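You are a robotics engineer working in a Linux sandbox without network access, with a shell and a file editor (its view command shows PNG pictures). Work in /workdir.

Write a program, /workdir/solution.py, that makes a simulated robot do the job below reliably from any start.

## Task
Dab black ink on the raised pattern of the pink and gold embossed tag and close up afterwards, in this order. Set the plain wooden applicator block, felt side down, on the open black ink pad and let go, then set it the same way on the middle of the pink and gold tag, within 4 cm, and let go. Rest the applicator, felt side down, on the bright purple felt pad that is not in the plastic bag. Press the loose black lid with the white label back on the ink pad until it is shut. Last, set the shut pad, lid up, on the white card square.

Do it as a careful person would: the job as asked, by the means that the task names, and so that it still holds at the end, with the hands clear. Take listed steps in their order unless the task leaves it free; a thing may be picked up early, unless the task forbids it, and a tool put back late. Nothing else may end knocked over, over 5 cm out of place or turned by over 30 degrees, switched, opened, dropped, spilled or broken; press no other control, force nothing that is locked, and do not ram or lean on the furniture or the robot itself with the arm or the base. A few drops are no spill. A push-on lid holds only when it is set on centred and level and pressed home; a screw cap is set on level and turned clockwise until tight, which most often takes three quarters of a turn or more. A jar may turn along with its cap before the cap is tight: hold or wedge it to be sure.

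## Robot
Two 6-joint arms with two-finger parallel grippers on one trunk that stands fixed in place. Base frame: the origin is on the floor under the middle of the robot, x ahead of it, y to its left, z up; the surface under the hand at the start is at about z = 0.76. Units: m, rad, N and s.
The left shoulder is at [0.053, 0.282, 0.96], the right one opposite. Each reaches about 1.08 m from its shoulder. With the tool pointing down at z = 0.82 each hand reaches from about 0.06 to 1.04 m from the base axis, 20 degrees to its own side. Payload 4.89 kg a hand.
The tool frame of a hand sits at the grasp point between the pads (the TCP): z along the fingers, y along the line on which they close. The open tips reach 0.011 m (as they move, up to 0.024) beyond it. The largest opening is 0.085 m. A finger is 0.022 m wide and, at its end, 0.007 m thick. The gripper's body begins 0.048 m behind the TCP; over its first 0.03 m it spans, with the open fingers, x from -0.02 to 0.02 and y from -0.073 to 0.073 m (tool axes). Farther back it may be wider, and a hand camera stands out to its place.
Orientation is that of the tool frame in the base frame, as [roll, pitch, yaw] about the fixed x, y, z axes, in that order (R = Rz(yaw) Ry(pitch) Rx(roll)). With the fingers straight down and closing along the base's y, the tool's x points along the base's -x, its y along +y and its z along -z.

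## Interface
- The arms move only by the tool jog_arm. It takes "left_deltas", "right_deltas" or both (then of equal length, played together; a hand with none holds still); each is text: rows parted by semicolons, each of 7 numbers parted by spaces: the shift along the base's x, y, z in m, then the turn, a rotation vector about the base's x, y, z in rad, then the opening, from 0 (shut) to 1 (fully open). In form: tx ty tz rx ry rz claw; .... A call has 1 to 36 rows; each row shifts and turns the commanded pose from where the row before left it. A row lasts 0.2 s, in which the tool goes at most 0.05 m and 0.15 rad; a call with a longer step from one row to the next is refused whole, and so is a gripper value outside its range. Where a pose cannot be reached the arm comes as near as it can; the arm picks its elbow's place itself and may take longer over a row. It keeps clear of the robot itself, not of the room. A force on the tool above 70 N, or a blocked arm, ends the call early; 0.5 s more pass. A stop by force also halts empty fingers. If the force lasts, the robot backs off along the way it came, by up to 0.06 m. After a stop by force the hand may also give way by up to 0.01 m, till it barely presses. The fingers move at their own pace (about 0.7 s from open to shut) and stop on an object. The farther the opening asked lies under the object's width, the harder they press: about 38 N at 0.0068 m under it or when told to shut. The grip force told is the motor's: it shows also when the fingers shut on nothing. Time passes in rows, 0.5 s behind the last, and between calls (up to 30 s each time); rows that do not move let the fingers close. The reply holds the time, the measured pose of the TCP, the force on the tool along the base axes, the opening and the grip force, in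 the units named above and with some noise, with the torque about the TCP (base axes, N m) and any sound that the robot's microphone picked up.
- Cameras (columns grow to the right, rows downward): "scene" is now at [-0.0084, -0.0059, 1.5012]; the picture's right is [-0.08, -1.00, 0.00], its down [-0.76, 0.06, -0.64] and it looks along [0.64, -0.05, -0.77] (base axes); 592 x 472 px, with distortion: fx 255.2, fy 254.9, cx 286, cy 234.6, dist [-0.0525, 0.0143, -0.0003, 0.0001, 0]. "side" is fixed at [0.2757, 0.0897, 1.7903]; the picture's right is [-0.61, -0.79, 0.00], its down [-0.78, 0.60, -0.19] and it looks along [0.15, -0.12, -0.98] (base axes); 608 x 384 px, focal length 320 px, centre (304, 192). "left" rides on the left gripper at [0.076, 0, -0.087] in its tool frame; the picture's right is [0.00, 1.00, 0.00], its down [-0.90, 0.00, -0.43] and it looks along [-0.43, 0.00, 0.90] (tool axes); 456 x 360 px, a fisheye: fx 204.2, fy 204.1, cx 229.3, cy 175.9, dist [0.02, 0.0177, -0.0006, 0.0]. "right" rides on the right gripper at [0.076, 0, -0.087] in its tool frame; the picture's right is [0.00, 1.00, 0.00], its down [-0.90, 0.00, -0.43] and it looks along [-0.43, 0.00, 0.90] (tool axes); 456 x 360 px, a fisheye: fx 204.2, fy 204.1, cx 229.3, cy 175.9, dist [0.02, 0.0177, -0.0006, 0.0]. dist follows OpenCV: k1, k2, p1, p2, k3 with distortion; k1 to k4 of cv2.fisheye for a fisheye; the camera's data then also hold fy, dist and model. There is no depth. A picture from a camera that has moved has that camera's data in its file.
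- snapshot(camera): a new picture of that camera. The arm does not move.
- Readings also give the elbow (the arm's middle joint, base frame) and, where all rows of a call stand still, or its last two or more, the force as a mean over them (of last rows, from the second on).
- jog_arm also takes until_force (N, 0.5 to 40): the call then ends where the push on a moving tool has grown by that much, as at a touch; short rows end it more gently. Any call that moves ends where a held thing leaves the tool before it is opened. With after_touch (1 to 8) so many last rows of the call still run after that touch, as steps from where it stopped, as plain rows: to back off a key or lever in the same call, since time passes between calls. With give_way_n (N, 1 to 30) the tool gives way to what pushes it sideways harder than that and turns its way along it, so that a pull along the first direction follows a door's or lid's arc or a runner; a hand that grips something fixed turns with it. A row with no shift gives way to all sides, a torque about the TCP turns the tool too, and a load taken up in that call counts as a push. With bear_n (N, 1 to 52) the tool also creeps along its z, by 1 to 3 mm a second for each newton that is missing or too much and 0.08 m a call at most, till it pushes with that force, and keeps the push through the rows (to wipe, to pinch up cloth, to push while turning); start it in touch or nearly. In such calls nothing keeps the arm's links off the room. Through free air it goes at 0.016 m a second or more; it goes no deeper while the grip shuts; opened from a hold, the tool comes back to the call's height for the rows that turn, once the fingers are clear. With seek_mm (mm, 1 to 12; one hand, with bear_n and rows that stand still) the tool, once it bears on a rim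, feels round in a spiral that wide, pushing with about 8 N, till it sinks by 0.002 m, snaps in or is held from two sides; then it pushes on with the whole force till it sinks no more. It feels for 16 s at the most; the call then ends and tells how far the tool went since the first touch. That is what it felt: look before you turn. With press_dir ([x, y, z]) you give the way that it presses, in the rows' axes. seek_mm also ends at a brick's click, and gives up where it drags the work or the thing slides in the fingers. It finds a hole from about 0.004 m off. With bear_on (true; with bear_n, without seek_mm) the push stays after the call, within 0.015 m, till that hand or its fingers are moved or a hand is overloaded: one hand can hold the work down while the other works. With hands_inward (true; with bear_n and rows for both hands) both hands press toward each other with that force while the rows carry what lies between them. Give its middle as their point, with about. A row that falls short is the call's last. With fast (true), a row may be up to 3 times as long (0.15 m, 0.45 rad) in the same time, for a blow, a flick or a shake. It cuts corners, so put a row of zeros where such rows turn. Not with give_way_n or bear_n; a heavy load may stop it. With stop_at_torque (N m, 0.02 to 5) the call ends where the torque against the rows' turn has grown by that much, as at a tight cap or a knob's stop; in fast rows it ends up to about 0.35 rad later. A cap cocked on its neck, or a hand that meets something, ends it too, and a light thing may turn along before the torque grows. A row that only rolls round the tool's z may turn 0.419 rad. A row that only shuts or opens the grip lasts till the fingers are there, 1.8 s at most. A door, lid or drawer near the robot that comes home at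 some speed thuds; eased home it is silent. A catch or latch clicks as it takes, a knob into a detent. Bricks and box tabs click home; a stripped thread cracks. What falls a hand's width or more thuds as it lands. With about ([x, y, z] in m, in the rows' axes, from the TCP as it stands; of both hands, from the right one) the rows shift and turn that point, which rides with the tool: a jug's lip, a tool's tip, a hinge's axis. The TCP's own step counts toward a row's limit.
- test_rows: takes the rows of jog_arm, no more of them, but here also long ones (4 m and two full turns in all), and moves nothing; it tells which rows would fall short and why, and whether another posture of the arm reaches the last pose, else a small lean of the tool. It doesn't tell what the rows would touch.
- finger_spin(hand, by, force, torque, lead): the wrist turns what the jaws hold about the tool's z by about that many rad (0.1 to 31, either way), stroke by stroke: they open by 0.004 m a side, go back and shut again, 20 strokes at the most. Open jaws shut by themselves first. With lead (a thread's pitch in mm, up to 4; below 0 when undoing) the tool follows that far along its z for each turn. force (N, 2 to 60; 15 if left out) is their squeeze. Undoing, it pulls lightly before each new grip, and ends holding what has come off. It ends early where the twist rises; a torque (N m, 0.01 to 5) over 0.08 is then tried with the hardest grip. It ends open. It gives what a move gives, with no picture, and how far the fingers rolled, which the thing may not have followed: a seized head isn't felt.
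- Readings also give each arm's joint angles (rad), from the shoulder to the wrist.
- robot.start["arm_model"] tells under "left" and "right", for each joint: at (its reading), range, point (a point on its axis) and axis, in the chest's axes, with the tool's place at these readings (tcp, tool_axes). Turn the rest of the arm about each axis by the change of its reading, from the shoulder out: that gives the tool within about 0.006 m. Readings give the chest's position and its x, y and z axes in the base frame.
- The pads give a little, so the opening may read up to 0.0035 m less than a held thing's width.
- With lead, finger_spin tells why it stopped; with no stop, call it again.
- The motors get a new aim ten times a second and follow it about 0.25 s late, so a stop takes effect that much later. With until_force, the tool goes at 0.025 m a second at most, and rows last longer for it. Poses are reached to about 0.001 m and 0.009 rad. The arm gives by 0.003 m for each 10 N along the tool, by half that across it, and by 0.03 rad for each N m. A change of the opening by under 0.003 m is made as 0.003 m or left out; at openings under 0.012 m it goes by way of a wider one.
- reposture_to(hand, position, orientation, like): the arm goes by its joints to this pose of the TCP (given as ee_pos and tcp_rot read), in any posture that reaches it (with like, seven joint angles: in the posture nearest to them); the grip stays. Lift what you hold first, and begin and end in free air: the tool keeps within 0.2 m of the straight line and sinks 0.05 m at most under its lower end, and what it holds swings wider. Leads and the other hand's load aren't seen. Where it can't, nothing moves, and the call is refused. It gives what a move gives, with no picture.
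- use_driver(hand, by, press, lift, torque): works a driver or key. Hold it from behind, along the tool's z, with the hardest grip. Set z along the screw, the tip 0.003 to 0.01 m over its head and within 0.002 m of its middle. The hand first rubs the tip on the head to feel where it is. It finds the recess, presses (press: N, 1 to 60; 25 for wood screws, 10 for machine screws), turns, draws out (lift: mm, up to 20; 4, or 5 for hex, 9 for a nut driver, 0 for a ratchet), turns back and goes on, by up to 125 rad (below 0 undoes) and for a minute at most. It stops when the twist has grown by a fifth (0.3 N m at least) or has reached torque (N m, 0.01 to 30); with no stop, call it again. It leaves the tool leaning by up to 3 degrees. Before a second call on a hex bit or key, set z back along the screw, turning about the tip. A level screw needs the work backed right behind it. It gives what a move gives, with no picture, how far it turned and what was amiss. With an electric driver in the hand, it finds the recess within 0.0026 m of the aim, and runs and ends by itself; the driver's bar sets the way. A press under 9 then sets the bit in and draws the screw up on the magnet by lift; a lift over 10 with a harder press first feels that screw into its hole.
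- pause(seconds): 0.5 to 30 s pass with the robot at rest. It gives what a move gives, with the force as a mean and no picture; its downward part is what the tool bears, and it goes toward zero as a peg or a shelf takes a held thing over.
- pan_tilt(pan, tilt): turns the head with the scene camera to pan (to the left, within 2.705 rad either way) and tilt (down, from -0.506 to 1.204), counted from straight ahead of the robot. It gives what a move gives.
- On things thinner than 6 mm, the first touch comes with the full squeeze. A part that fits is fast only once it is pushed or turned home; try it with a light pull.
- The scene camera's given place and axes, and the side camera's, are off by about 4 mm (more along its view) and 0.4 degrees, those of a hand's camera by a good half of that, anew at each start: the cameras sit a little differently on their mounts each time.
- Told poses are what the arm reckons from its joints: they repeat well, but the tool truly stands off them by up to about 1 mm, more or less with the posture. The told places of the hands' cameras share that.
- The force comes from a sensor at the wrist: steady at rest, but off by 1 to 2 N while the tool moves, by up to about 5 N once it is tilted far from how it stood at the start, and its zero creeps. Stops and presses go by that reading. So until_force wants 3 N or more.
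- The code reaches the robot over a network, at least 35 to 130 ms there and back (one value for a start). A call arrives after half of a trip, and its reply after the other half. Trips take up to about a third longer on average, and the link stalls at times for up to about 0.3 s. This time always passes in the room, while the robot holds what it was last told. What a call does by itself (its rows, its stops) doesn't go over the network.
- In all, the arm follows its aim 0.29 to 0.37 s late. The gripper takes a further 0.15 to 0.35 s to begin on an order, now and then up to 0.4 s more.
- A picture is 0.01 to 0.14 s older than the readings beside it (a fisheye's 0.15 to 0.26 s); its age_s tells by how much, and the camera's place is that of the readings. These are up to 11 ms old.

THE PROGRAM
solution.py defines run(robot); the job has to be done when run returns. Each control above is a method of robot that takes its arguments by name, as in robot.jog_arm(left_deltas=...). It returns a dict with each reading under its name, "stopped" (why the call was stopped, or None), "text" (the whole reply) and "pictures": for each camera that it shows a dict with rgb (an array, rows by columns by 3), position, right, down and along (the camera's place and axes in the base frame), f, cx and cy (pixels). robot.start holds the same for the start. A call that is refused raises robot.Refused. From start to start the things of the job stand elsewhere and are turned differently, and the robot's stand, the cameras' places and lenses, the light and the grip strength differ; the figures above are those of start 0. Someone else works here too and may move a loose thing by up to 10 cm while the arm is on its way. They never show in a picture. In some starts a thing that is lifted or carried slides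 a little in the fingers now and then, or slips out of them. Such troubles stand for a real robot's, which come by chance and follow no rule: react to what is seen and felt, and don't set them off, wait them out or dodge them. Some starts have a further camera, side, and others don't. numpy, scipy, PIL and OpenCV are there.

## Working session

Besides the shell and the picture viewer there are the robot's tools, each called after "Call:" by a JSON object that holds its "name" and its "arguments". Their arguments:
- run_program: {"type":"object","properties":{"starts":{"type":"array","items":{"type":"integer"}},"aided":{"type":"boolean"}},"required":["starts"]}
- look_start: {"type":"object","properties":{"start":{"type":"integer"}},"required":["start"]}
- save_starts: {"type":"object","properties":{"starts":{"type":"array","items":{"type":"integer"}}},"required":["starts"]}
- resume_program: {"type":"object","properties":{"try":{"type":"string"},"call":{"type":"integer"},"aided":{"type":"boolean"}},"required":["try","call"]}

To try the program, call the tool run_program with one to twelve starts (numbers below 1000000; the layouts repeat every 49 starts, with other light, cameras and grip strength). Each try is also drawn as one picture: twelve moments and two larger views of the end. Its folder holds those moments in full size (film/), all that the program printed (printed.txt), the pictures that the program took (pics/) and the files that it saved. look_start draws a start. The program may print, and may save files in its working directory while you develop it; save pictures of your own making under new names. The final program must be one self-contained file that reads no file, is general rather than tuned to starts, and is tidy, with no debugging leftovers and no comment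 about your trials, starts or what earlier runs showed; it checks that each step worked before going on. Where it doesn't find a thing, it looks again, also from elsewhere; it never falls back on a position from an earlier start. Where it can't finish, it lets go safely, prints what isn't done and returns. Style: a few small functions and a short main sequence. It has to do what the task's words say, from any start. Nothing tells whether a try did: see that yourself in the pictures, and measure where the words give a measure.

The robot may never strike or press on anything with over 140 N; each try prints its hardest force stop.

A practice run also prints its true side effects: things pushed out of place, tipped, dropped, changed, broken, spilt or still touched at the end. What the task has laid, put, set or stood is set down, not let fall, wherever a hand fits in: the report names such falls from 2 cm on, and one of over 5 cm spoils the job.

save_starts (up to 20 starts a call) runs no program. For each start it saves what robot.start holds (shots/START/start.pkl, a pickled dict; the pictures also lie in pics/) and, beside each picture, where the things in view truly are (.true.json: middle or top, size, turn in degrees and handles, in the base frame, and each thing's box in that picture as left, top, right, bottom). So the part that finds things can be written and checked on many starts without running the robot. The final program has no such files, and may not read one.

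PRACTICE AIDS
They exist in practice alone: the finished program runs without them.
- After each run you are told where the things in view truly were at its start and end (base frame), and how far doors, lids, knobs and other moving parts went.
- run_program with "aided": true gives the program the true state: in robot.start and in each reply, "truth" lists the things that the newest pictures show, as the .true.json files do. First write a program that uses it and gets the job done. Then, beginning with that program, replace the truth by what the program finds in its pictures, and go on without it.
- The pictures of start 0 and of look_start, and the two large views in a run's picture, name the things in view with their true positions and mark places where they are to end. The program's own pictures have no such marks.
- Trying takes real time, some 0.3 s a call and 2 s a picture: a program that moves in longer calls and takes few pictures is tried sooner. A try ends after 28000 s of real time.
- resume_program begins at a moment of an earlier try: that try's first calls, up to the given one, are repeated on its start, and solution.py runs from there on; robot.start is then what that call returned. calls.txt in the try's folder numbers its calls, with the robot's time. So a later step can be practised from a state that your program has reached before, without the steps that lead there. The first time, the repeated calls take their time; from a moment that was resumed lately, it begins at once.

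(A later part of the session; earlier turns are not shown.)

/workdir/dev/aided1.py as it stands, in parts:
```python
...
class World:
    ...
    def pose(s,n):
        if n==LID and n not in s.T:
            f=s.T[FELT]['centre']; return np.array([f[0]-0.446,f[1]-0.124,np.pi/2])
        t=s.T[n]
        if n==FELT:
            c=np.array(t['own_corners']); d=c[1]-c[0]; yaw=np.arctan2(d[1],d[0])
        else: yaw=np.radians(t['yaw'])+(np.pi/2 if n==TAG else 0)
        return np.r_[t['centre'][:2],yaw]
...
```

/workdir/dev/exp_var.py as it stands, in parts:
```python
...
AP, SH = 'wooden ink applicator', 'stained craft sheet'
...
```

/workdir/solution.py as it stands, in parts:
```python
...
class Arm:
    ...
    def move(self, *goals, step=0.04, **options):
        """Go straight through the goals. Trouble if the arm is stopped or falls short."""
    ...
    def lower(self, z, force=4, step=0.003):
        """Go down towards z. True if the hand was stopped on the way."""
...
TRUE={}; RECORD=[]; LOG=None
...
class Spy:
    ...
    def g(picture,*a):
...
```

```bash
cd /workdir/dev; ls; cat build.sh; wc -l head.py see.py motion.py job.py; cat head.py; cat motion.py
```

```text
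a.png
aided1.py
aidlib.py
b.png
base.py
build.sh
cam.py
col.npy
data.py
exp_down.py
exp_drop.py
exp_felt.py
exp_fine.py
exp_loop.py
exp_press.py
exp_seek.py
exp_side.py
exp_slide.py
exp_slow.py
exp_snag.py
exp_stretch.py
exp_tips.py
exp_var.py
exp_wipe.py
final_v1.py
h.png
head.py
job.py
job_v1.py
kin.py
lg.sh
lib.py
m0.png
m12.png
m24.png
m36.png
mk_snag.py
motion.py
motion_v1.py
moved.py
offsets.json
see.py
see_truth.py
show.py
slides.py
t_app.py
t_app2.py
t_bias.py
t_cal.py
t_col.py
t_conf.py
t_false.py
t_gone.py
t_lid.py
t_lid2.py
t_lid3.py
t_over.py
t_over2.py
t_over3.py
t_over4.py
t_over5.py
t_plan.py
t_rec.py
t_rec2.py
t_shut.py
t_shut2.py
t_shut3.py
truth.py
v.png
v_conf.py
wrap.py
wrap_v1.py
#!/bin/bash
# usage: build.sh truth|dev|final
cd /workdir
case $1 in
 truth) cat dev/head.py dev/see_truth.py dev/motion.py dev/job.py dev/wrap.py > solution.py;;
 dev) cat dev/head.py dev/see.py dev/motion.py dev/job.py dev/wrap.py > solution.py;;
 final) cat dev/head.py dev/see.py dev/motion.py dev/job.py > solution.py;;
esac
python3 -m py_compile solution.py
  113 head.py
  178 see.py
  119 motion.py
  319 job.py
  729 total
"""Ink the embossed tag with the applicator, put the applicator by, shut the ink pad and set it on the card."""
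from collections import namedtuple
from functools import lru_cache
from itertools import product

import cv2
import numpy as np
from scipy.ndimage import map_coordinates
from scipy.optimize import minimize
from scipy.spatial.transform import Rotation

TABLE = 0.76
WORK_AREA = (0.25, -0.45), (1.1, 0.52)
TRAVEL_Z = TABLE + 0.12   # an empty hand passes over the things on the table at this height
CARRY = 0.035             # a carried thing is kept this low, so that a slip does no harm
OVERSHOOT = 0.025         # so far past a target the hand camera sees it behind the carried thing
OPEN = 0.085

# A thing's place is [x, y, z of its foot, yaw of its long side]. A hand's pose is [x, y, z, yaw, tilt].
# A thing is known by its outlines: boxes that stand out by one of their tints, compared at gap inside and outside.
# The plainer it is, the more any lettering or pattern on its top counts against the likeness.
Thing = namedtuple('Thing', 'name length width height gap least_likeness plainness outlines')
Outline = namedtuple('Outline', 'tints length width bottom top offset', defaults=(0.0, 0.0, 0.0))


def lidded(name, height):
    label = Outline(('white',), 0.066, 0.0525, height, height, offset=0.0082)
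    frame = Outline(('blue', 'dark'), 0.096, 0.066, height - 0.012, height)
    return Thing(name, 0.096, 0.066, height, 0.004, 0.62, 0, (label, frame))


APPLICATOR = Thing('applicator', 0.056, 0.036, 0.0235, 0.005, 0.45, 2.5,
                   (Outline(('yellow', 'smooth'), 0.056, 0.036, 0.016, 0.0235),))
PAD = Thing('ink pad', 0.096, 0.066, 0.016, 0.005, 0.52, 1, (Outline(('dark blue',), 0.096, 0.066, 0.0, 0.008),))
LID = lidded('lid', 0.012)
SHUT_PAD = lidded('shut ink pad', 0.021)
FALLEN_LID = Thing('fallen lid', 0.112, 0.066, 0.02, 0.004, 0.55, 0, (Outline(('white',), 0.066, 0.0525, 0.02, 0.02),))
TAG = Thing('tag', 0.158, 0.079, 0.001, 0.011, 0.35, 0,
            (Outline(('bright',), 0.158, 0.079), Outline(('speckled',), 0.158, 0.079)))
FELT = Thing('purple felt', 0.04, 0.029, 0.002, 0.004, 0.75, 0, (Outline(('purple',), 0.04, 0.029, 0.0, 0.001),))
CARD = Thing('card', 0.1, 0.1, 0.002, 0.008, 0.62, 1, (Outline(('bright',), 0.1, 0.1, 0.0, 0.002),))
SHEET = Thing('craft sheet', 0.28, 0.22, 0.0, 0.02, 0.6, 0, (Outline(('bright',), 0.28, 0.22),))


class Trouble(Exception):
    """Something did not go as planned; the step can be tried again."""


def require(condition, complaint):
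    if not condition:
        raise Trouble(complaint)


# ---------------------------------------------------------------- geometry

def wrap(angle, period=2 * np.pi):
    return (angle + period / 2) % period - period / 2


def turned(xy, angle):
    return np.asarray(xy) @ [[np.cos(angle), np.sin(angle)], [-np.sin(angle), np.cos(angle)]]


def distance(a, b):
    return np.hypot(a[0] - b[0], a[1] - b[1])


def direction(a, b):
    return (b[:2] - a[:2]) / distance(a, b)


def covers(thing, place, xy, margin=0.0):
    """Whether xy lies within the thing's outline, widened by margin."""
    local = np.abs(turned(xy - place[:2], -place[3]))
    return np.all(local < np.array([thing.length, thing.width]) / 2 + margin, axis=-1)


def footprint(thing, place, margin=0.0):
    """A grid of points over the thing's outline, widened by margin."""
    half = np.array([thing.length, thing.width]) / 2 + margin
    return place[:2] + turned(list(product(*np.linspace(-half, half, 5).T)), place[3])


def at_level(xy, z):
    return np.insert(xy, 2, z, axis=-1)


def tool_axes(yaw, tilt):
    """Fingers down and closing level, leaning by tilt so that they point out along yaw."""
    return Rotation.from_euler('yz', [-tilt, yaw]).as_matrix() @ np.diag([-1.0, 1.0, -1.0])


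def overhang(opening):
    """How far the fingertips reach beyond the TCP."""
    return 0.011 + 0.055 * (np.sqrt(1 - ((opening / 2 - 0.005) / 0.057) ** 2) - 0.753)


def tip_pose(xy, z, yaw, tilt, opening):
    """The hand's pose that has the fingertips over xy, their lowest edge at z."""
    contact = np.r_[xy, z + 0.011 * np.sin(tilt) + 0.008 * np.cos(tilt)]
    return np.r_[contact - tool_axes(yaw, tilt)[:, 2] * (overhang(opening) - 0.008), yaw, tilt]


def shifted(pose, ahead=0.0, up=0.0):
    return pose + np.r_[turned([ahead, 0], pose[3]), up, 0, 0]


def taken_along(what, before, after):
    """Where a place or pose ends up when it rides with something that goes from before to after."""
    rise, turn = after[2:4] - before[2:4]
    return np.r_[after[:2] + turned(what[:2] - before[:2], turn), what[2] + rise, what[3] + turn, what[4:]]


# ---------------------------------------------------------------- arms

class Arm:
    """One hand, with its commanded pose and its latest readings."""

    def __init__(self, robot, name):
        self.robot, self.name = robot, name
        self.side = 1 if name == 'left' else -1
        self.model = robot.start['arm_model'][name]
        self.chest = np.array(robot.start['chest position'])
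        self.base = self.chest + self.model['point'][0]
        self.reply = robot.start
        self.opening = OPEN
        self.pose = self.measured()
        self.rest = np.array([0.36, 0.52 * self.side, 1.0, 0, 0])

    def measured(self):
        axes = Rotation.from_euler('xyz', self.reply[self.name + '_tcp_rot']).as_matrix()
        return np.r_[self.reply[self.name + '_ee_pos'], np.arctan2(-axes[0, 1], axes[1, 1]), np.arcsin(-axes[2, 0])]

    def holds(self, width):
        return abs(self.reply[self.name + '_gripper_width'] - width) < 0.004

    def bearing(self, place):
        return np.arctan2(place[1] - self.base[1], place[0] - self.base[0])

    def facing(self, place, yaw):
        """This yaw or its opposite, whichever twists the wrist less at this place."""
        return self.bearing(place) + wrap(yaw - self.bearing(place), np.pi)

    def forward(self, joints):
        """The TCP, the tool's axes and the Jacobian at these joint angles."""
        turn, shift, axes, points = np.eye(3), self.chest, [], []
        for axis, point, angle in zip(self.model['axis'], self.model['point'], joints - self.model['at']):
            axes.append(turn @ axis)
            points.append(turn @ point + shift)
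            joint = cv2.Rodrigues(np.multiply(axis, angle))[0]
            shift, turn = shift + turn @ (point - joint @ point), turn @ joint
        tcp = turn @ self.model['tcp'] + shift
        jacobian = np.c_[np.cross(axes, tcp - points), 0.3 * np.array(axes)].T
        return tcp, turn @ np.transpose(self.model['tool_axes']), jacobian

    def reaches(self, pose):
        """Whether the arm gets there with its elbow and wrist away from their ends."""
        joints, wanted = np.array(self.model['at']), tool_axes(*pose[3:])
        for _ in range(25):
            tcp, axes, jacobian = self.forward(joints)
            error = np.r_[pose[:3] - tcp, 0.3 * cv2.Rodrigues(wanted @ axes.T)[0].ravel()]
            if np.linalg.norm(error) < 5e-4:
                return 0.25 < joints[3] < 2.8 and abs(joints[5] - np.pi / 2) < 1.1 and abs(joints[6]) < 2.3
            change = jacobian.T @ np.linalg.solve(jacobian @ jacobian.T + 1e-4 * np.eye(6), error)
            joints = np.clip(joints + change * min(1, 0.5 / np.abs(change).max()), *np.transpose(self.model['range']))
        return False

    def jog(self, rows, **options):
        text = ';'.join(' '.join('%.4f' % v for v in [*row, self.opening / OPEN]) for row in rows)
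        self.reply = self.robot.jog_arm(**{self.name + '_deltas': text}, **options)

    def move(self, *goals, step=0.04, **options):
        """Go straight through the goals. Trouble if the arm is stopped or falls short."""
        path = [self.pose]
        for goal in goals:
            way = goal - path[-1]
            count = int(max(np.linalg.norm(way[:3]) / step, np.linalg.norm(way[3:]) / 0.14)) + 1
            path += list(np.linspace(path[-1], goal, count + 1)[1:])
        path = np.round(path, 4)   # as the robot rounds its rows
        for first in range(0, len(path) - 1, 36):
            part = path[first:first + 37]
            self.jog([np.r_[b[:3] - a[:3], cv2.Rodrigues(tool_axes(*b[3:]) @ tool_axes(*a[3:]).T)[0].ravel()]
                      for a, b in zip(part, part[1:])], **options)
            self.pose = part[-1]
            if self.reply['stopped'] or np.linalg.norm(self.measured()[:3] - self.pose[:3]) > 0.008:
                self.pose = self.measured()
                raise Trouble(self.reply['stopped'] or 'the %s hand fell short' % self.name)

    def at_height(self, z):
        return np.r_[self.pose[:2], z, self.pose[3:]]

    def travel(self, goal):
        """Move the empty hand to goal over the things on the table; to and from its rest, by the table's near side."""
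        path = [self.at_height(max(self.pose[2], TRAVEL_Z)), np.r_[goal[:2], max(goal[2], TRAVEL_Z), goal[3:]], goal]
        if min(distance(self.pose, self.rest), distance(goal, self.rest)) < 0.01:
            path.insert(1, np.array([0.48, 0.22 * self.side, 0.96, 0, 0]))
        self.move(*path)

    def lower(self, z, force=4, step=0.003):
        """Go down towards z. True if the hand was stopped on the way."""
        start = self.pose
        try:
            self.move(self.at_height(z), step=step, until_force=force)
        except Trouble:
            self.pose = np.r_[start[:2], self.pose[2], start[3:]]
            return True
        return False

    def grip(self, opening):
        self.opening = min(opening, OPEN)
        self.jog([np.zeros(6)])

    def close_on(self, take, width):
        """Come down around a thing of this width and grip it. True if it is held."""
        self.opening = width + 0.014
        self.travel(shifted(take, up=0.03))
        if self.lower(take[2], force=5, step=0.005):
            if self.pose[2] - take[2] > 0.01:
                return False
            self.move(shifted(self.pose, up=0.003))
        self.grip(width - 0.008)
        return self.holds(width)

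    def park(self):
        """Stand aside, clear of the work and of the scene camera's view."""
        if distance(self.pose, self.rest) > 0.01:
            self.travel(self.rest)

    def picture(self):
        return self.robot.snapshot(camera=self.name)['pictures'][self.name]
```

```bash
cd /workdir/dev; cat job.py; cat exp_var.py
```

```text
# ---------------------------------------------------------------- keeping track of the table

SWEEP = np.array([*product((0.4, 0.52), (-0.3, -0.1, 0.1, 0.3)), *product([0.64], (-0.18, 0.0, 0.18)),
                  *product((0.76, 0.88, 1.0), (0.0, 0.18))])


class Bench:
    """The robot at the table, and the places where it last saw the things."""

    def __init__(self, robot):
        self.robot = robot
        self.arms = self.left, self.right = Arm(robot, 'left'), Arm(robot, 'right')
        self.places = {}    # of the things that are taken to be still where they were seen
        self.last_seen = {}
        self.overview = self.close_up = self.sheet = None
        self.grasp = None   # while a thing is in the fingers
        self.first_grasp = {}
        self.failures = 0   # of the present step

    def other(self, arm):
        return self.right if arm is self.left else self.left

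    def arm_for(self, near):
        """The far side is for the left arm: the right one would pass the press's lever."""
        return self.left if near[0] > 0.75 or near[1] > 0 else self.right

    def aside(self):
        """0 at first, then -1 and 1 by turns: after a failure things are looked at from elsewhere."""
        return (-1) ** self.failures if self.failures else 0

    def survey(self):
        """Take in the whole table with the head camera."""
        self.robot.pan_tilt(pan=0.12 * self.aside(), tilt=0.85)
        self.overview = self.robot.snapshot(camera='scene')['pictures']['scene']
        self.sheet = candidates(self.overview, SHEET)[0]

    def floor(self, thing, xy):
        """The height of what the thing would stand on at xy."""
        return TABLE + max([other.height for other, place in self.places.items()
                            if other.height < thing.height and covers(other, place, xy)], default=0)

    def look(self, thing, near, arm=None, yaw=None):
        """Look for the thing from close above near, and note its place. False if it is not there."""
        arm = arm or self.arm_for(near)
        self.places.pop(thing, None)
        self.other(arm).park()
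        for _ in range(3):
            pose = viewpoint(arm, near, yaw, 0.03 * self.aside())
            if pose is None:
                break
            arm.opening = OPEN
            arm.travel(pose)
            self.close_up = arm.picture()
            place = recognise(self.close_up, thing, near[:2], self.floor(thing, near[:2]))
            if place is None:
                break
            if distance(place, near) < 0.025 and place[2] == self.floor(thing, place[:2]):
                self.places[thing] = self.last_seen[thing] = place
                break
            near = place
        return thing in self.places

    def find(self, thing):
        """The thing's place. Unless it is known, the likely spots are looked at, and then the whole table."""
        if thing not in self.places:
            spots = candidates(self.overview, thing) + list(SWEEP)
            require(any(self.look(thing, near) for near in spots), 'the %s is not to be seen' % thing.name)
        return self.places[thing]

    def pad_is_open(self):
        """Whether the bare ink pad shows where it stood, or where the head camera suggests."""
        return any(self.look(PAD, near) for near in [self.last_seen[PAD]] + candidates(self.overview, PAD)[:1])

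    def let_go(self):
        """Put back whatever is still held, and take the hands away."""
        if self.grasp:
            arm, width, take = self.grasp[:3]
            if arm.holds(width):
                height = max(arm.pose[2], take[2] + CARRY / 2)
                arm.move(arm.at_height(height), np.r_[take[:2], height, take[3:]], step=0.025)
                arm.lower(take[2] - 0.01)
            self.release()
        for arm in sorted(self.arms, key=lambda arm: arm.opening):
            arm.park()

    def release(self):
        arm = self.grasp.arm
        arm.grip(self.grasp.width + 0.014)
        self.grasp = None
        arm.move(shifted(arm.pose, up=0.04))


def viewpoint(arm, near, yaw, aside):
    """The most upright pose in reach from which the hand camera sees the spot near, clear of the fingers."""
    for tilt in np.arange(0, 0.75, 0.12):
        for heading in [yaw] * (yaw is not None) + [arm.bearing(near)]:
            pose = np.r_[near[:2] + turned([0.02 - 0.12 * np.tan(tilt), aside], heading), TRAVEL_Z, heading, tilt]
            if arm.reaches(pose):
                return pose
    return None


# ---------------------------------------------------------------- planning

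Grasp = namedtuple('Grasp', 'arm width take leave turn slide')
Slide = namedtuple('Slide', 'pin path')


def plan_slide(sheet, arm, place):
    """Where the other hand holds the craft sheet down, and the way along which this one draws the felt off it."""
    inner = np.array([SHEET.length, SHEET.width]) / 2 - 0.025
    wanted = turned(place[:2] + [0.02, -0.085 * arm.side] - sheet[:2], -sheet[3])
    spot = sheet[:2] + turned(np.clip(wanted, -inner, inner), sheet[3])
    if (place[1] - spot[1]) * arm.side < 0.075:
        return None
    way = direction(spot, place)
    length = next(far for far in np.arange(0.07, 0.5, 0.01) if not covers(SHEET, sheet, place[:2] + far * way, 0.04))
    stages = (0, 0.015), (min(0.06, length - 0.04), 0.025), (length - 0.03, 0.028), (length, CARRY)
    path = np.array([np.r_[far * way, up, 0, 0] for far, up in stages])
    return Slide(tip_pose(spot, TABLE, 1.13 * arm.side, 0.6, 0), path)


def grasps(bench, thing, target, arm):
    """The ways for this arm to take the thing and to leave it on the target, each with a cost."""
    start, goal = bench.find(thing), bench.find(target)
    small = thing is APPLICATOR
    clearance = 0.008 if small else thing.height - 0.009   # the ink pad is taken by its lid
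    on_sheet = small and start[2] == TABLE and covers(SHEET, bench.sheet, start[:2], 0.045)
    slide = plan_slide(bench.sheet, arm, start) if on_sheet else None
    turns = np.arange(0, 2 * np.pi, np.pi / (6 if small else 1 if thing is LID else 2))
    for quarter, tilt in product(range(0, 4, 1 if small else 2), np.arange(0, 0.9, 0.09)):
        width = thing.length if quarter % 2 else thing.width
        off = wrap(start[3] + quarter * np.pi / 2 - arm.bearing(start))
        take = tip_pose(start[:2], start[2] + clearance, arm.bearing(start) + off, tilt, width)
        cost = (6 * tilt + 0.4 * (quarter % 2) + (1.5 if on_sheet else 0.3) * off ** 2 + 2 * distance(arm.base, start)
                + 100 * (on_sheet and not slide))
        for turn in turns:
            off = wrap(goal[3] + turn + quarter * np.pi / 2 - arm.bearing(goal))
            leave = tip_pose(goal[:2], goal[2] + target.height + clearance, arm.bearing(goal) + off, tilt, width)
            askew = abs(wrap(turn, np.pi)) if target in (PAD, FELT) else 0
            yield (cost + 1.5 * askew + 0.3 * off ** 2 + 2 * distance(arm.base, goal),
                   Grasp(arm, width, take, leave, turn, slide))


def plan(bench, thing, target, arms):
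    """The cheapest grasp whose poses are all in reach."""
    reaches = lru_cache(None)(lambda arm, *pose: arm.reaches(np.array(pose)))
    options = [option for arm in arms for option in grasps(bench, thing, target, arm)]
    for _, grasp in sorted(options, key=lambda option: option[0]):
        poses = [grasp.take, shifted(grasp.take, up=TRAVEL_Z - grasp.take[2]), shifted(grasp.leave, OVERSHOOT, CARRY)]
        if grasp.slide:
            poses.append(grasp.take + grasp.slide.path[-1])
        if all(reaches(grasp.arm, *pose) for pose in poses):
            return grasp
    raise Trouble('no grasp of the %s is in reach' % thing.name)


# ---------------------------------------------------------------- the steps

NUDGES = [np.zeros(4)] + [sign * nudge for nudge in np.diag([0.0013, 0.0013, 0, 0.02])[[0, 1, 3]] for sign in (1, -1)]


def pick(bench, thing, target):
    """Take a fresh look at the thing and grip it. Returns the place that it had."""
    grasp = plan(bench, thing, target, bench.arms)
    arm = grasp.arm
    if thing is LID:   # it has to fit closely, so the same camera sees both parts
        require(bench.look(PAD, bench.find(PAD), arm, grasp.leave[3]), 'the ink pad is gone')
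    require(bench.look(thing, bench.find(thing), arm, grasp.take[3]), 'the %s is gone' % thing.name)
    grasp = plan(bench, thing, target, [arm])
    place = bench.places.pop(thing)
    held = arm.close_on(grasp.take, grasp.width)
    bench.grasp = grasp._replace(take=arm.pose)
    bench.first_grasp.setdefault(thing, bench.grasp)
    require(held, 'the grip missed the %s' % thing.name)
    return place


def draw_off_sheet(bench):
    """The felt clings to the craft sheet: hold the sheet down and draw the felt off it slowly."""
    arm, helper = bench.grasp.arm, bench.other(bench.grasp.arm)
    pin, path = bench.grasp.slide.pin, bench.grasp.take + bench.grasp.slide.path
    arm.move(path[0], step=0.002)
    helper.opening = 0
    helper.travel(shifted(pin, up=0.025))
    helper.lower(pin[2] - 0.01, step=0.002)
    helper.move(shifted(helper.pose, up=-0.003), step=0.002)
    arm.move(*path[1:], step=0.001)
    helper.park()


def set_down(bench, thing, target, taken_at, nudge=NUDGES[0]):
    """Carry the thing over, line it up with the target in one picture of both, and lower it till it touches."""
    arm, width, take, leave, turn, _ = bench.grasp
    height = take[2] - taken_at[2] + TABLE + CARRY
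    arm.move(arm.at_height(height), shifted(np.r_[leave[:2], height, leave[3:]], OVERSHOOT), step=0.025)
    require(arm.holds(width), 'the %s slipped' % thing.name)
    picture, carried = arm.picture(), taken_along(taken_at, take, arm.pose)
    if thing is LID:
        carried = lid_in_fingers(picture, carried)
    last_seen = bench.places.pop(target)
    goal = confirm(picture, target, last_seen, (thing, carried))
    require(goal is not None or (bench.failures and thing is not LID), 'the %s has moved' % target.name)
    goal = bench.places[target] = last_seen if goal is None else goal
    yaw = carried[3] + wrap(goal[3] + turn - carried[3], np.pi)
    arm.move(taken_along(arm.pose, carried, np.r_[goal[:2], carried[2], yaw] + nudge), step=0.02)
    touched = arm.lower(leave[2] + 0.005, force=3.5) or arm.lower(leave[2] - 0.014, force=3.5, step=0.001)
    require(touched, 'the %s met nothing' % thing.name)


def check_placed(bench, arm, thing, target):
    """See that the thing stands where the target was, and that the target has not gone from under it."""
    goal = bench.places[target]
    stands = bench.look(thing, goal, arm, arm.pose[3]) and distance(bench.places[thing], goal) < 0.012
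    seen = recognise(bench.close_up, target, goal[:2], TABLE)
    if seen is not None and distance(seen, goal) > 0.02:
        del bench.places[target]
    require(stands and target in bench.places, 'the %s is not on the %s' % (thing.name, target.name))


def dab(bench, target):
    """Set the applicator on the target and let go."""
    taken_at = pick(bench, APPLICATOR, target)
    arm = bench.grasp.arm
    if bench.grasp.slide:
        draw_off_sheet(bench)
    set_down(bench, APPLICATOR, target, taken_at)
    bench.release()
    check_placed(bench, arm, APPLICATOR, target)


def shut_pad(bench):
    """Press the lid on the ink pad until it snaps in. If it doesn't, lift it and set it on a little differently."""
    taken_at = pick(bench, LID, PAD)
    arm = bench.grasp.arm
    for nudge in NUDGES:
        set_down(bench, LID, PAD, taken_at, nudge)
        arm.lower(arm.pose[2] - 0.024, force=25, step=0.0007)
        if 'snap' in arm.reply['text']:
            bench.release()
            require(bench.look(SHUT_PAD, bench.places.pop(PAD), arm, arm.pose[3]), 'the ink pad is gone')
            return
    raise Trouble('the lid did not snap in')


def push_off(arm, lid, pad):
    """Push the lid outward with the fingertips, which skim the ink pad."""
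    line = np.linspace(pad[:2] - 0.1 * direction(pad, lid), pad[:2] + 0.2 * direction(pad, lid), 150)
    yaw = arm.facing(lid, np.arctan2(*direction(pad, lid) * [1, -1]))
    start, end = (tip_pose(xy, TABLE + PAD.height + 0.0015, yaw, 0, 0)
                  for xy in (line[covers(FALLEN_LID, lid, line, 0.018)][0], line[covers(PAD, pad, line, 0.03)][-1]))
    arm.opening = 0
    arm.travel(shifted(start, up=0.03))
    if not arm.lower(start[2]):
        arm.move(end, step=0.03)


def free_lid(bench):
    """If the lid has fallen on or against the ink pad, take it back by its outer end, or else push it off."""
    for _ in range(3):
        arm, pad = bench.first_grasp[LID].arm, bench.last_seen[PAD]
        if not any(bench.look(FALLEN_LID, pad[:2] + turned([far, 0], arm.bearing(pad)), arm) for far in (0, 0.08)):
            return
        lid = bench.places.pop(FALLEN_LID)
        if distance(lid, pad) < 0.012 or not covers(PAD, pad, footprint(FALLEN_LID, lid), 0.015).any():
            return
        end = max(lid[:2] + turned([[0.025, 0], [-0.025, 0]], lid[3]), key=lambda xy: distance(xy, pad))
        held = arm.close_on(tip_pose(end, TABLE + 0.003, arm.facing(lid, lid[3]), 0, LID.width), LID.width)
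        bench.grasp = bench.first_grasp[LID]
        bench.let_go()
        if not held:
            push_off(arm, lid, pad)
        bench.look(PAD, pad, arm)


def put_pad_on_card(bench):
    """Lifting the pad by its lid also proves that it is shut."""
    taken_at = pick(bench, SHUT_PAD, CARD)
    arm, leave = bench.grasp.arm, bench.grasp.leave
    set_down(bench, SHUT_PAD, CARD, taken_at)
    whole = arm.pose[2] > leave[2] - 0.005
    bench.release()
    check_placed(bench, arm, SHUT_PAD, CARD)
    require(whole and not bench.look(PAD, taken_at, arm), 'the lid came without the pad')


STEPS = [('set the applicator on the ink pad', lambda bench: dab(bench, PAD)),
         ('set the applicator on the tag', lambda bench: dab(bench, TAG)),
         ('rest the applicator on the purple felt', lambda bench: dab(bench, FELT)),
         ('shut the ink pad', shut_pad),
         ('set the ink pad on the card', put_pad_on_card)]
SHUTTING = 3


def run(robot):
    bench, step = Bench(robot), 0
    for attempt in range(20):
        try:
            if bench.failures or not attempt:
                bench.let_go()
                bench.survey()
                if step >= SHUTTING:
                    bench.places.clear()
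                    if step == SHUTTING and LID in bench.first_grasp:
                        free_lid(bench)
                    step = SHUTTING if bench.pad_is_open() else SHUTTING + 1
            STEPS[step][1](bench)
            step, bench.failures = step + 1, 0
        except (Trouble, robot.Refused) as trouble:
            print('Could not %s: %s' % (STEPS[step][0], trouble))
            bench.failures += 1
        if step == len(STEPS) or bench.failures == 6:
            break
    try:
        bench.let_go()
    except (Trouble, robot.Refused) as trouble:
        print('Could not put the hands away: %s' % trouble)
    for what, _ in STEPS[step:]:
        print('Not done: %s.' % what)

import os
AP, SH = 'wooden ink applicator', 'stained craft sheet'
def top(): return round((TRUE[SH]['top_z'] - TABLE) * 1e3)
def job(robot):
    try: trial(robot)
    except Trouble as t: log('X', 'TROUBLE', t)
    robot.pan_tilt(pan=0.0, tilt=-0.4); TRUE.clear()
def trial(robot):
    name = NAMES_TRIED[int.from_bytes(os.urandom(2), 'little') % len(NAMES_TRIED)]
    bench = Bench(robot); bench.let_go(); bench.survey()
    taken = pick(bench, APPLICATOR, PAD); g = bench.grasp; arm, helper = g.arm, bench.other(g.arm)
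    length = np.linalg.norm(g.slide.path[-1][:2]); way = g.slide.path[-1][:2] / length
    first, stages, step = VARIANTS[name](length)
    at = lambda far, up, side=0.0, turn=0.0: g.take + np.r_[far * way + side * turned(way, np.pi / 2), up, turn, 0]
    arm.move(at(0, first), step=0.002); tops = [top()]
    if tops[0] < first * 1e3: log('X', name, 'free', tops); return
    helper.opening = 0; pin = g.slide.pin
    helper.travel(shifted(pin, up=0.025)); helper.lower(pin[2] - 0.01, step=0.002); helper.move(shifted(helper.pose, up=-0.003), step=0.002)
    tops.append(top())
    for stage in stages:
        arm.move(*[at(*s) for s in stage], step=step); tops.append(top())
        if tops[-1] < 5: break
    arm.move(arm.at_height(g.take[2] + 0.035), step=0.005); tops.append(top())
    helper.move(shifted(helper.pose, up=0.03)); helper.park()
    arm.move(np.r_[arm.pose[:2] + [-0.07, 0], arm.pose[2:]], step=0.02)
    arm.lower(g.take[2] - 0.01, step=0.002); z = TRUE[AP]['centre'][2]
    log('X', name, 'LOST' if z < 0.7717 else 'ok', z, tops, g.width, round(np.degrees(wrap(taken[3] - np.arctan2(*way[::-1]), np.pi))), round(length, 2), np.round(np.subtract(TRUE[SH]['centre'][:2], SHEET0), 3))
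    bench.release(); arm.park()
_pick = pick
def pick(*a):
    global SHEET0
    out = _pick(*a); SHEET0 = TRUE[SH]['centre'][:2]; return out
def ramp(L, a, b, d=0.018):
    return [[(f, a + (b - a) * min(f / 0.06, 1))] for f in np.arange(d, L + d, d)]
VARIANTS = {
    'low': lambda L: (0.008, ramp(L, 0.008, 0.008), 0.001),
    'high': lambda L: (0.032, ramp(L, 0.032, 0.035), 0.001),
    'fast': lambda L: (0.015, ramp(L, 0.015, 0.025), 0.006),
    'zigzag': lambda L: (0.015, [[(f + k * 0.003 + e, 0.015) for k in range(6) for e in (0.0045, 0.003)] for f in np.arange(0, L, 0.018)], 0.0016),
}
NAMES_TRIED = ['low', 'high']
```

```bash
cd /workdir/dev; cat see.py; cat wrap.py; cat lg.sh
```

```text
# ---------------------------------------------------------------- seeing

def tints(rgb):
    """Colour measures, each scaled so that a clear edge of its things is a step of 1 or more."""
    rgb = rgb.astype(np.float32)
    red, green, blue = np.moveaxis(np.log(rgb + 10), -1, 0)
    reddish, yellowish = np.moveaxis(-np.diff(np.log(rgb + 25)), -1, 0).copy()
    grey = rgb.mean(axis=2)
    bright = np.log(grey + 10)
    white = grey / np.percentile(grey, 99) / 0.3
    bluish = (blue - (red + green) / 2) / 0.1
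    speckled = cv2.medianBlur(cv2.blur(np.abs(reddish - cv2.medianBlur(reddish, 5)), (3, 3)), 5) / 0.025
    return {'bright': bright / 0.5,
            'white': white,
            'dark': -white,
            'blue': bluish,
            'dark blue': bluish - 8 * np.maximum(bright - np.median(bright[grey > 8]) - 0.7, 0),
            'teal': (np.median(reddish) - reddish) / 0.2,
            'yellow': yellowish / 0.12,
            'orange': np.maximum(reddish + yellowish - np.median(reddish + yellowish) - 0.25, 0) / 0.25,
            'purple': (np.minimum(red, blue) - green) / 0.4,
            'speckled': speckled,
            'smooth': -speckled}


class View:
    """A picture with its camera, less the parts that are to be left out."""

    def __init__(self, picture):
        self.picture = picture
        self.position = np.array(picture['position'])
        self.axes = np.array([picture['right'], picture['down'], picture['along']])
        self.tints = tints(picture['rgb'])
        self.hidden = np.zeros(picture['rgb'].shape[:2], np.uint8)
        self.blurred = {}

    def project(self, points):
        x, y, z = np.moveaxis((points - self.position) @ self.axes.T, -1, 0)
        camera, k = self.picture, self.picture['dist']
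        if camera['model'] == 'fisheye':
            radius = np.hypot(x, y) + 1e-9
            angle = np.arctan2(radius, z)
            scale = angle * np.polyval([k[3], k[2], k[1], k[0], 1], angle ** 2) / radius
        else:
            z = np.maximum(z, 0.01)
            scale = np.polyval([k[4], k[1], k[0], 1], (x * x + y * y) / z ** 2) / z
        return np.stack([camera['f'] * scale * x + camera['cx'], camera['fy'] * scale * y + camera['cy']], -1)

    def pixel(self, place):
        """The size of a pixel at this place."""
        return np.linalg.norm(place[:3] - self.position) / self.picture['f']

    def without_hand(self):
        """Leave out the fingers, and the black around a hand camera's circle."""
        down, right = (np.indices(self.hidden.shape).T - [self.picture['cy'], self.picture['cx']]).T / self.picture['f']
        self.hidden[(down > 0.08) | (np.hypot(down, right) > 1.06)] = 1
        return self

    def without_press(self):
        """Leave out the teal embossing press: it is too tall for a hand to look at anything on it."""
        teal = (cv2.GaussianBlur(self.tints['teal'], (0, 0), 1) > 1).astype(np.float32)
        self.hidden[cv2.GaussianBlur(teal, (0, 0), 8) > 0.25] = 1
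        return self

    def without(self, thing, place):
        """Leave out what lies behind the thing."""
        points = np.vstack([at_level(footprint(thing, place, 0.004), place[2] + up) for up in (0, thing.height)])
        cv2.fillConvexPoly(self.hidden, cv2.convexHull(self.project(points).astype(np.int32)), 1)
        return self

    def sample(self, tint, blur, points):
        """The tint at these points, blurred by so many pixels; NaN where they can't be seen."""
        if (tint, blur) not in self.blurred:
            self.blurred[tint, blur] = np.where(self.hidden, np.nan, cv2.GaussianBlur(self.tints[tint], (0, 0), blur))
        pixels = np.moveaxis(self.project(points), -1, 0)[::-1]
        return map_coordinates(self.blurred[tint, blur], pixels, order=1, cval=np.nan)

    def steps(self, thing, places, gap, count):
        """How much more tint there is at gap inside the thing's outlines than outside: by place, side and point."""
        blur = round(max(0.7, 0.4 * gap / self.pixel(places.mean(axis=0))), 1)
        x, y, z, yaw = places.T[:, :, None, None]
        outward = np.exp(1j * yaw) * 1j ** np.arange(4)[:, None]
        found = []
        for outline in thing.outlines:
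            half = np.array([outline.length, outline.width] * 2)[:, None] / 2
            along = (np.roll(half, 1) - gap) * np.linspace(-0.9, 0.9, count)
            edge = x + 1j * y + outline.offset * np.exp(1j * yaw) + outward * (half + 1j * along)
            faces_camera = ((complex(*self.position[:2]) - edge) / outward).real > 0
            height = z + np.where(faces_camera, outline.bottom, outline.top)
            outside, inside = (np.stack([xy.real, xy.imag, height], -1)
                               for xy in (edge + gap * outward, edge - gap * outward))
            found.append(np.max([self.sample(tint, blur, inside) - self.sample(tint, blur, outside)
                                 for tint in outline.tints], axis=0))
        return np.concatenate(found, axis=1)

    def likeness(self, thing, places, gap, count=5):
        """Up to 1: how well the thing's sides in view show at these places. Also the share of them that is in view."""
        steps = np.tanh(self.steps(thing, places, gap, count))
        seen = np.isfinite(steps).sum(axis=2)
        mean = np.nansum(steps, axis=(1, 2)) / np.maximum(seen.sum(axis=1), 1)
        sides = np.sort(np.where(seen > count / 4, np.nansum(steps, axis=2) / np.maximum(seen, 1), 1))
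        weakest = sides[:, :2 * len(thing.outlines) - 1].mean(axis=1)
        return (mean + weakest) / 2, seen.mean(axis=1) / count

    def mottling(self, thing, place):
        """How much lettering or pattern the thing's top shows. Grain along its length doesn't count."""
        grid = np.meshgrid(np.linspace(-0.37, 0.37, 29) * thing.length, np.linspace(-0.3, 0.3, 12) * thing.width)
        top = self.sample('bright', 0.7, place[:3] + at_level(turned(np.dstack(grid), place[3]), thing.height))
        ripple = top[:, 3:-3] - (top[:, :-6] + top[:, 6:]) / 2
        return np.sqrt(np.nansum(ripple ** 2) / max(np.isfinite(ripple).sum(), 1))

    def fit(self, thing, place, gap, free=(0, 1, 3)):
        """The place near this one at which the thing's outlines are sharpest. Only its free coordinates change."""
        units = np.diag([gap, gap, 2 * gap, 2 * gap / thing.length])[list(free)]
        seen = np.isfinite(self.steps(thing, place[None], 1.5 * gap, 24))

        def dullness(change):
            return -np.nansum(np.tanh(self.steps(thing, (place + change @ units)[None], gap, 24)[seen] / 4))

        simplex = np.vstack([np.zeros(len(units)), 0.7 * np.eye(len(units))])
        options = dict(initial_simplex=simplex, xatol=0.02, fatol=1)
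        return place + minimize(dullness, simplex[0], method='Nelder-Mead', options=options).x @ units

    def refine(self, thing, place, free=(0, 1, 3)):
        for gap in np.geomspace(thing.gap, max(thing.gap / 5, 1.5 * self.pixel(place)), 3):
            place = self.fit(thing, place, gap, free)
        return place

    def search(self, thing, low, high, z, gap):
        """The three likeliest places of the thing between the corners low and high, best first, with their likeness."""
        xy = np.array(list(product(*(np.arange(a, b, gap) for a, b in zip(low, high)))))
        tint = np.nan_to_num(self.sample(thing.outlines[0].tints[0], 2.0, at_level(xy, z + thing.height)), nan=-99)
        xy = xy[np.argsort(-tint)[:int(0.4 * len(xy))]]
        yaws = np.arange(0, np.pi * (2 if thing.outlines[0].offset else 1), 2 * gap / thing.length)
        places = np.c_[np.repeat(xy, len(yaws), axis=0), np.full(len(xy) * len(yaws), z), np.tile(yaws, len(xy))]
        scores = np.hstack([np.prod(self.likeness(thing, part, gap), axis=0) for part in np.array_split(places, 8)])
        found = []
        for _ in range(3):
            best = places[np.argmax(scores)]
            scores[distance(places.T, best) < thing.width] = -1
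            place = self.fit(thing, best, gap)
            found.append((np.prod(self.likeness(thing, place[None], gap, 12)), place))
        return sorted(found, key=lambda entry: -entry[0])


def candidates(picture, thing):
    """Where the head camera's picture suggests that the thing is, the likeliest place first."""
    view = View(picture).without_press()
    if thing is not APPLICATOR:
        return [place for _, place in view.search(thing, *WORK_AREA, TABLE, thing.width / 7)]
    # From afar the applicator is told from the other wooden things by its depth of colour.
    from_afar = thing._replace(outlines=[thing.outlines[0]._replace(tints=['orange'])])
    return sorted((place for _, place in view.search(from_afar, *WORK_AREA, TABLE, thing.gap)),
                  key=lambda place: -view.sample('orange', 1.0, place[:3] + [[0, 0, 0.02]])[0])


def recognise(picture, thing, near, z):
    """The thing's place in a hand camera's picture, if it is within 0.12 m of near."""
    view = View(picture).without_hand()
    for likeness, place in view.search(thing, near - 0.12, near + 0.12, z, thing.gap):
        if likeness - thing.plainness * view.mottling(thing, place) > thing.least_likeness:
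            return view.refine(thing, place)
    return None


def confirm(picture, thing, place, behind):
    """The thing's exact place, if what shows of it behind the carried thing has stayed where it was."""
    view = View(picture).without_hand().without(*behind)
    found = view.refine(thing, place, free=(0, 1))
    likeness, share_seen = view.likeness(thing, found[None], thing.gap, 12)
    return found if likeness > 0.2 and share_seen > 0.15 and distance(found, place) < 0.005 + 2 * thing.gap else None


def lid_in_fingers(picture, expected):
    """The exact place of the carried lid, which may have slid a little."""
    return View(picture).refine(LID, expected, free=(0, 1, 2, 3))




# ---- development wrapper: logs calls, keeps pictures with the truth
import pickle, builtins, time
TRUE={}; RECORD=[]; LOG=None
NAMES={'applicator':'wooden ink applicator','ink pad':'black ink pad','lid':'ink pad lid','fallen lid':'ink pad lid','shut ink pad':'black ink pad','tag':'inked embossed tag','purple felt':'purple felt pad','card':'white mount board square','craft sheet':'stained craft sheet'}
def true_place(thing,T=None):
    T=TRUE if T is None else T
    t=T.get(NAMES[thing.name])
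    if t is None:
        REF={'fluted lid':(0.621,0.339),'foil tape roll':(0.706,0.397),'press lever':(0.818,-0.385),'upper die':(0.762,-0.385),'purple felt pad':(0.866,0.124),'stained craft sheet':(0.698,0.125)}
        n=next((n for n in REF if n in T),None)
        if n and thing.name in('lid','craft sheet'):
            off=np.round((np.array(T[n]['centre'][:2])-REF[n])/0.05)*0.05
            return np.r_[off+(0.42,0),TABLE,np.pi/2] if thing.name=='lid' else np.r_[off+(0.698,0.125),TABLE,0.064]
        return None
    if 'own_corners' in t:
        c=np.array(t['own_corners'])[:,:2]; d=max(c[1]-c[0],c[3]-c[0] if len(c)>3 else c[2]-c[1],key=np.linalg.norm); yaw=np.arctan2(d[1],d[0]); z=TABLE
        if thing.name=='craft sheet': return np.r_[c.mean(0),z,yaw]
    else: yaw=np.radians(t['yaw'])+(np.pi/2 if thing.name=='tag' else 0); z=t['foot_top_z'][0]-(0.003 if thing.name=='applicator' else 0)
    return np.r_[t['centre'][:2],z,yaw]
def log(*a):
    if LOG: builtins.print(*a,file=LOG,flush=True)
class Spy:
    def __init__(s,robot): s.r=robot; s.start=robot.start; s.Refused=robot.Refused; s.n=0; s.last=robot.start; s.note(robot.start)
    def note(s,o):
        for t in o.get('truth') or []:
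            n=t['name']
            if n in TRUE and n not in('clean felt pad','bottle cap',"applicator's hook tape",'used brown applicator felt') and np.linalg.norm(np.subtract(t['centre'],TRUE[n]['centre']))>0.003:
                log('   MOVED',n,TRUE[n]['centre'],TRUE[n].get('yaw'),'->',t['centre'],t.get('yaw'),t.get('tilt'),t.get('top_z'))
            TRUE[n]=t
        for c,p in (o.get('pictures') or {}).items():
            p['truth']={n:t for n,t in TRUE.items() if n in NAMES.values() or n=='used brown applicator felt'}; p['shown']=[t['name'] for t in o.get('truth') or []]; p['cam']=c; p['n']=s.n
            p['readings']={k:v for k,v in s.last.items() if k.startswith(c+'_') or k=='t'}
    def __getattr__(s,name):
        def call(**k):
            o=getattr(s.r,name)(**k); s.n+=1
            if 'left_ee_pos' in o: s.last=o
            if name=='jog_arm':
                h='left' if 'left_deltas' in k else 'right'
                extra=[l[:130] for l in o['text'].split('\n') if not l.startswith(('left_','right_','t:','chest','head','left joints','right joints'))]
                R=Rotation.from_euler('xyz',o[h+'_tcp_rot']).as_matrix()
                log(s.n,h[0],k[h+'_deltas'].count(';')+1,k.get('until_force',''),'t',o['t'],o[h+'_ee_pos'],np.round(np.degrees([np.arctan2(-R[0,1],R[1,1]),np.arcsin(-R[2,0])]),1),o[h+'_wrist_force'],o[h+'_gripper_width'],*extra)
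            else: log(s.n,name,k)
            s.note(o); return o
        return call
def recorded(name):
    f=globals()[name]
    def g(picture,*a):
        t0=time.process_time(); out=f(picture,*a)
        thing,a=(LID,a) if name=='lid_in_fingers' else (a[0],a[1:]); tp=true_place(thing); kw={}
        if name=='confirm': kw={'behind':(a[1][0].name,a[1][1])}; a=a[:1]
        RECORD.append(dict(fn=name,pic=picture,thing=thing.name,args=a,kw=kw,out=out,true=tp))
        o=out[0] if name=='candidates' else out; e=''
        if o is not None and tp is not None: e='err %.1f mm %.1f deg'%(distance(o,tp)*1e3,np.degrees(wrap(o[3]-tp[3],np.pi/2 if thing is CARD else np.pi)))
        log('  ',name,thing.name,None if out is None else np.round(out,4).tolist(),'true',None if tp is None else np.round(tp,3).tolist(),e,'%.1fs'%(time.process_time()-t0))
        return out
    globals()[name]=g
job=run
def run(robot):
    global LOG
    TRUE.clear(); RECORD.clear(); LOG=open('log.txt','w')
    if not globals().get('_done'):
        globals()['_done']=True
        for n in ('candidates','recognise','confirm','lid_in_fingers'): recorded(n)
        globals()['print']=lambda *a: (log('PRINT',*a),builtins.print(str(a[0])[:150]))
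        p0=plan
        def plan2(*a):
            t0=time.process_time(); g=p0(*a); log('   PLAN',a[1].name,a[2].name,g.arm.name,g.width,np.round(g.take,3),np.round(g.leave,3),round(g.turn,2),g.slide and np.round([g.slide.pin[:2],g.take[:2]+g.slide.path[-1][:2]],3).tolist(),'%.1fs'%(time.process_time()-t0)); return g
        globals()['plan']=plan2
    spy=Spy(robot)
    try:
        job(spy)
        if TRUE:
            spy.snapshot(camera='scene')
            log('END',*[(n,TRUE[n]['centre'],TRUE[n].get('foot_top_z')) for n in ('wooden ink applicator','used brown applicator felt','purple felt pad','black ink pad','ink pad lid','white mount board square') if n in TRUE])
            robot.pan_tilt(pan=0.0,tilt=-0.4)
    finally:
        pickle.dump(RECORD,open('record.pkl','wb'))
#!/bin/bash
# lg.sh run pattern before after
grep -v "snapshot\|candidates\|pan_tilt" /workdir/runs/$1/log.txt | sed 's/stopped in row/STOP/; s/the force on the tool changed.*/force/; s/; the commanded.*//; s/wooden ink //; s/None None/-/g; s/ 0\.0s$//' | cut -c1-${W:-165} | grep -B$3 -A$4 -m${M:-9} "$2"
```

```bash
cd /workdir/dev; python3 - <<'E'
s=open('exp_var.py').read()
s=s.replace("arm.move(np.r_[arm.pose[:2] + [-0.07, 0], arm.pose[2:]], step=0.02)\n    arm.lower(g.take[2] - 0.01, step=0.002); z = TRUE[AP]['centre'][2]",
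"arm.move(np.r_[g.leave[:2], arm.pose[2], g.leave[3:]], step=0.025)\n    arm.lower(g.leave[2] - 0.01, step=0.002); z = TRUE[AP]['centre'][2]")
s=s.replace("'LOST' if z < 0.7717 else 'ok'","'z'")
s=s.replace("NAMES_TRIED = ['low', 'high']","NAMES_TRIED = ['low']")
open('exp_var.py','w').write(s)
E
./build.sh dev; cat exp_var.py >> ../solution.py; python3 -c "
print([l+49*111 for l in (2,5,9,12,13,19,28,29,32,33,34,36)])"; grep -h "MOVED wooden" ../runs/045_start224/log.txt | head -12
```

```text
[5441, 5444, 5448, 5451, 5452, 5458, 5467, 5468, 5471, 5472, 5473, 5475]
   MOVED wooden ink applicator [0.761, 0.105, 0.773] 40.0 -> [0.761, 0.106, 0.788] 40.0 0 None
   MOVED wooden ink applicator [0.761, 0.106, 0.789] 40.0 -> [0.753, 0.071, 0.794] 40.0 0 None
   MOVED wooden ink applicator [0.753, 0.071, 0.794] 40.0 -> [0.745, 0.037, 0.8] 40.0 0 None
   MOVED wooden ink applicator [0.745, 0.037, 0.8] 40.0 -> [0.737, 0.003, 0.802] 40.0 0 None
   MOVED wooden ink applicator [0.737, 0.003, 0.802] 40.0 -> [0.729, -0.03, 0.809] 40.0 0 None
   MOVED wooden ink applicator [0.729, -0.031, 0.809] 40.0 -> [0.631, -0.213, 0.809] 67.0 0 None
   MOVED wooden ink applicator [0.631, -0.213, 0.809] 67.0 -> [0.62, -0.235, 0.809] 67.0 0 None
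   MOVED wooden ink applicator [0.62, -0.235, 0.809] 67.0 -> [0.62, -0.234, 0.795] 67.0 0 None
   MOVED wooden ink applicator [0.62, -0.234, 0.795] 67.0 -> [0.62, -0.234, 0.79] 67.0 0 None
   MOVED wooden ink applicator [0.62, -0.234, 0.79] 67.0 -> [0.471, 0.256, 0.808] 64.0 0 None
   MOVED wooden ink applicator [0.471, 0.256, 0.808] 64.0 -> [0.46, 0.238, 0.808] 64.0 0 None
   MOVED wooden ink applicator [0.46, 0.238, 0.808] 64.0 -> [0.461, 0.238, 0.78] 64.0 0 None
```

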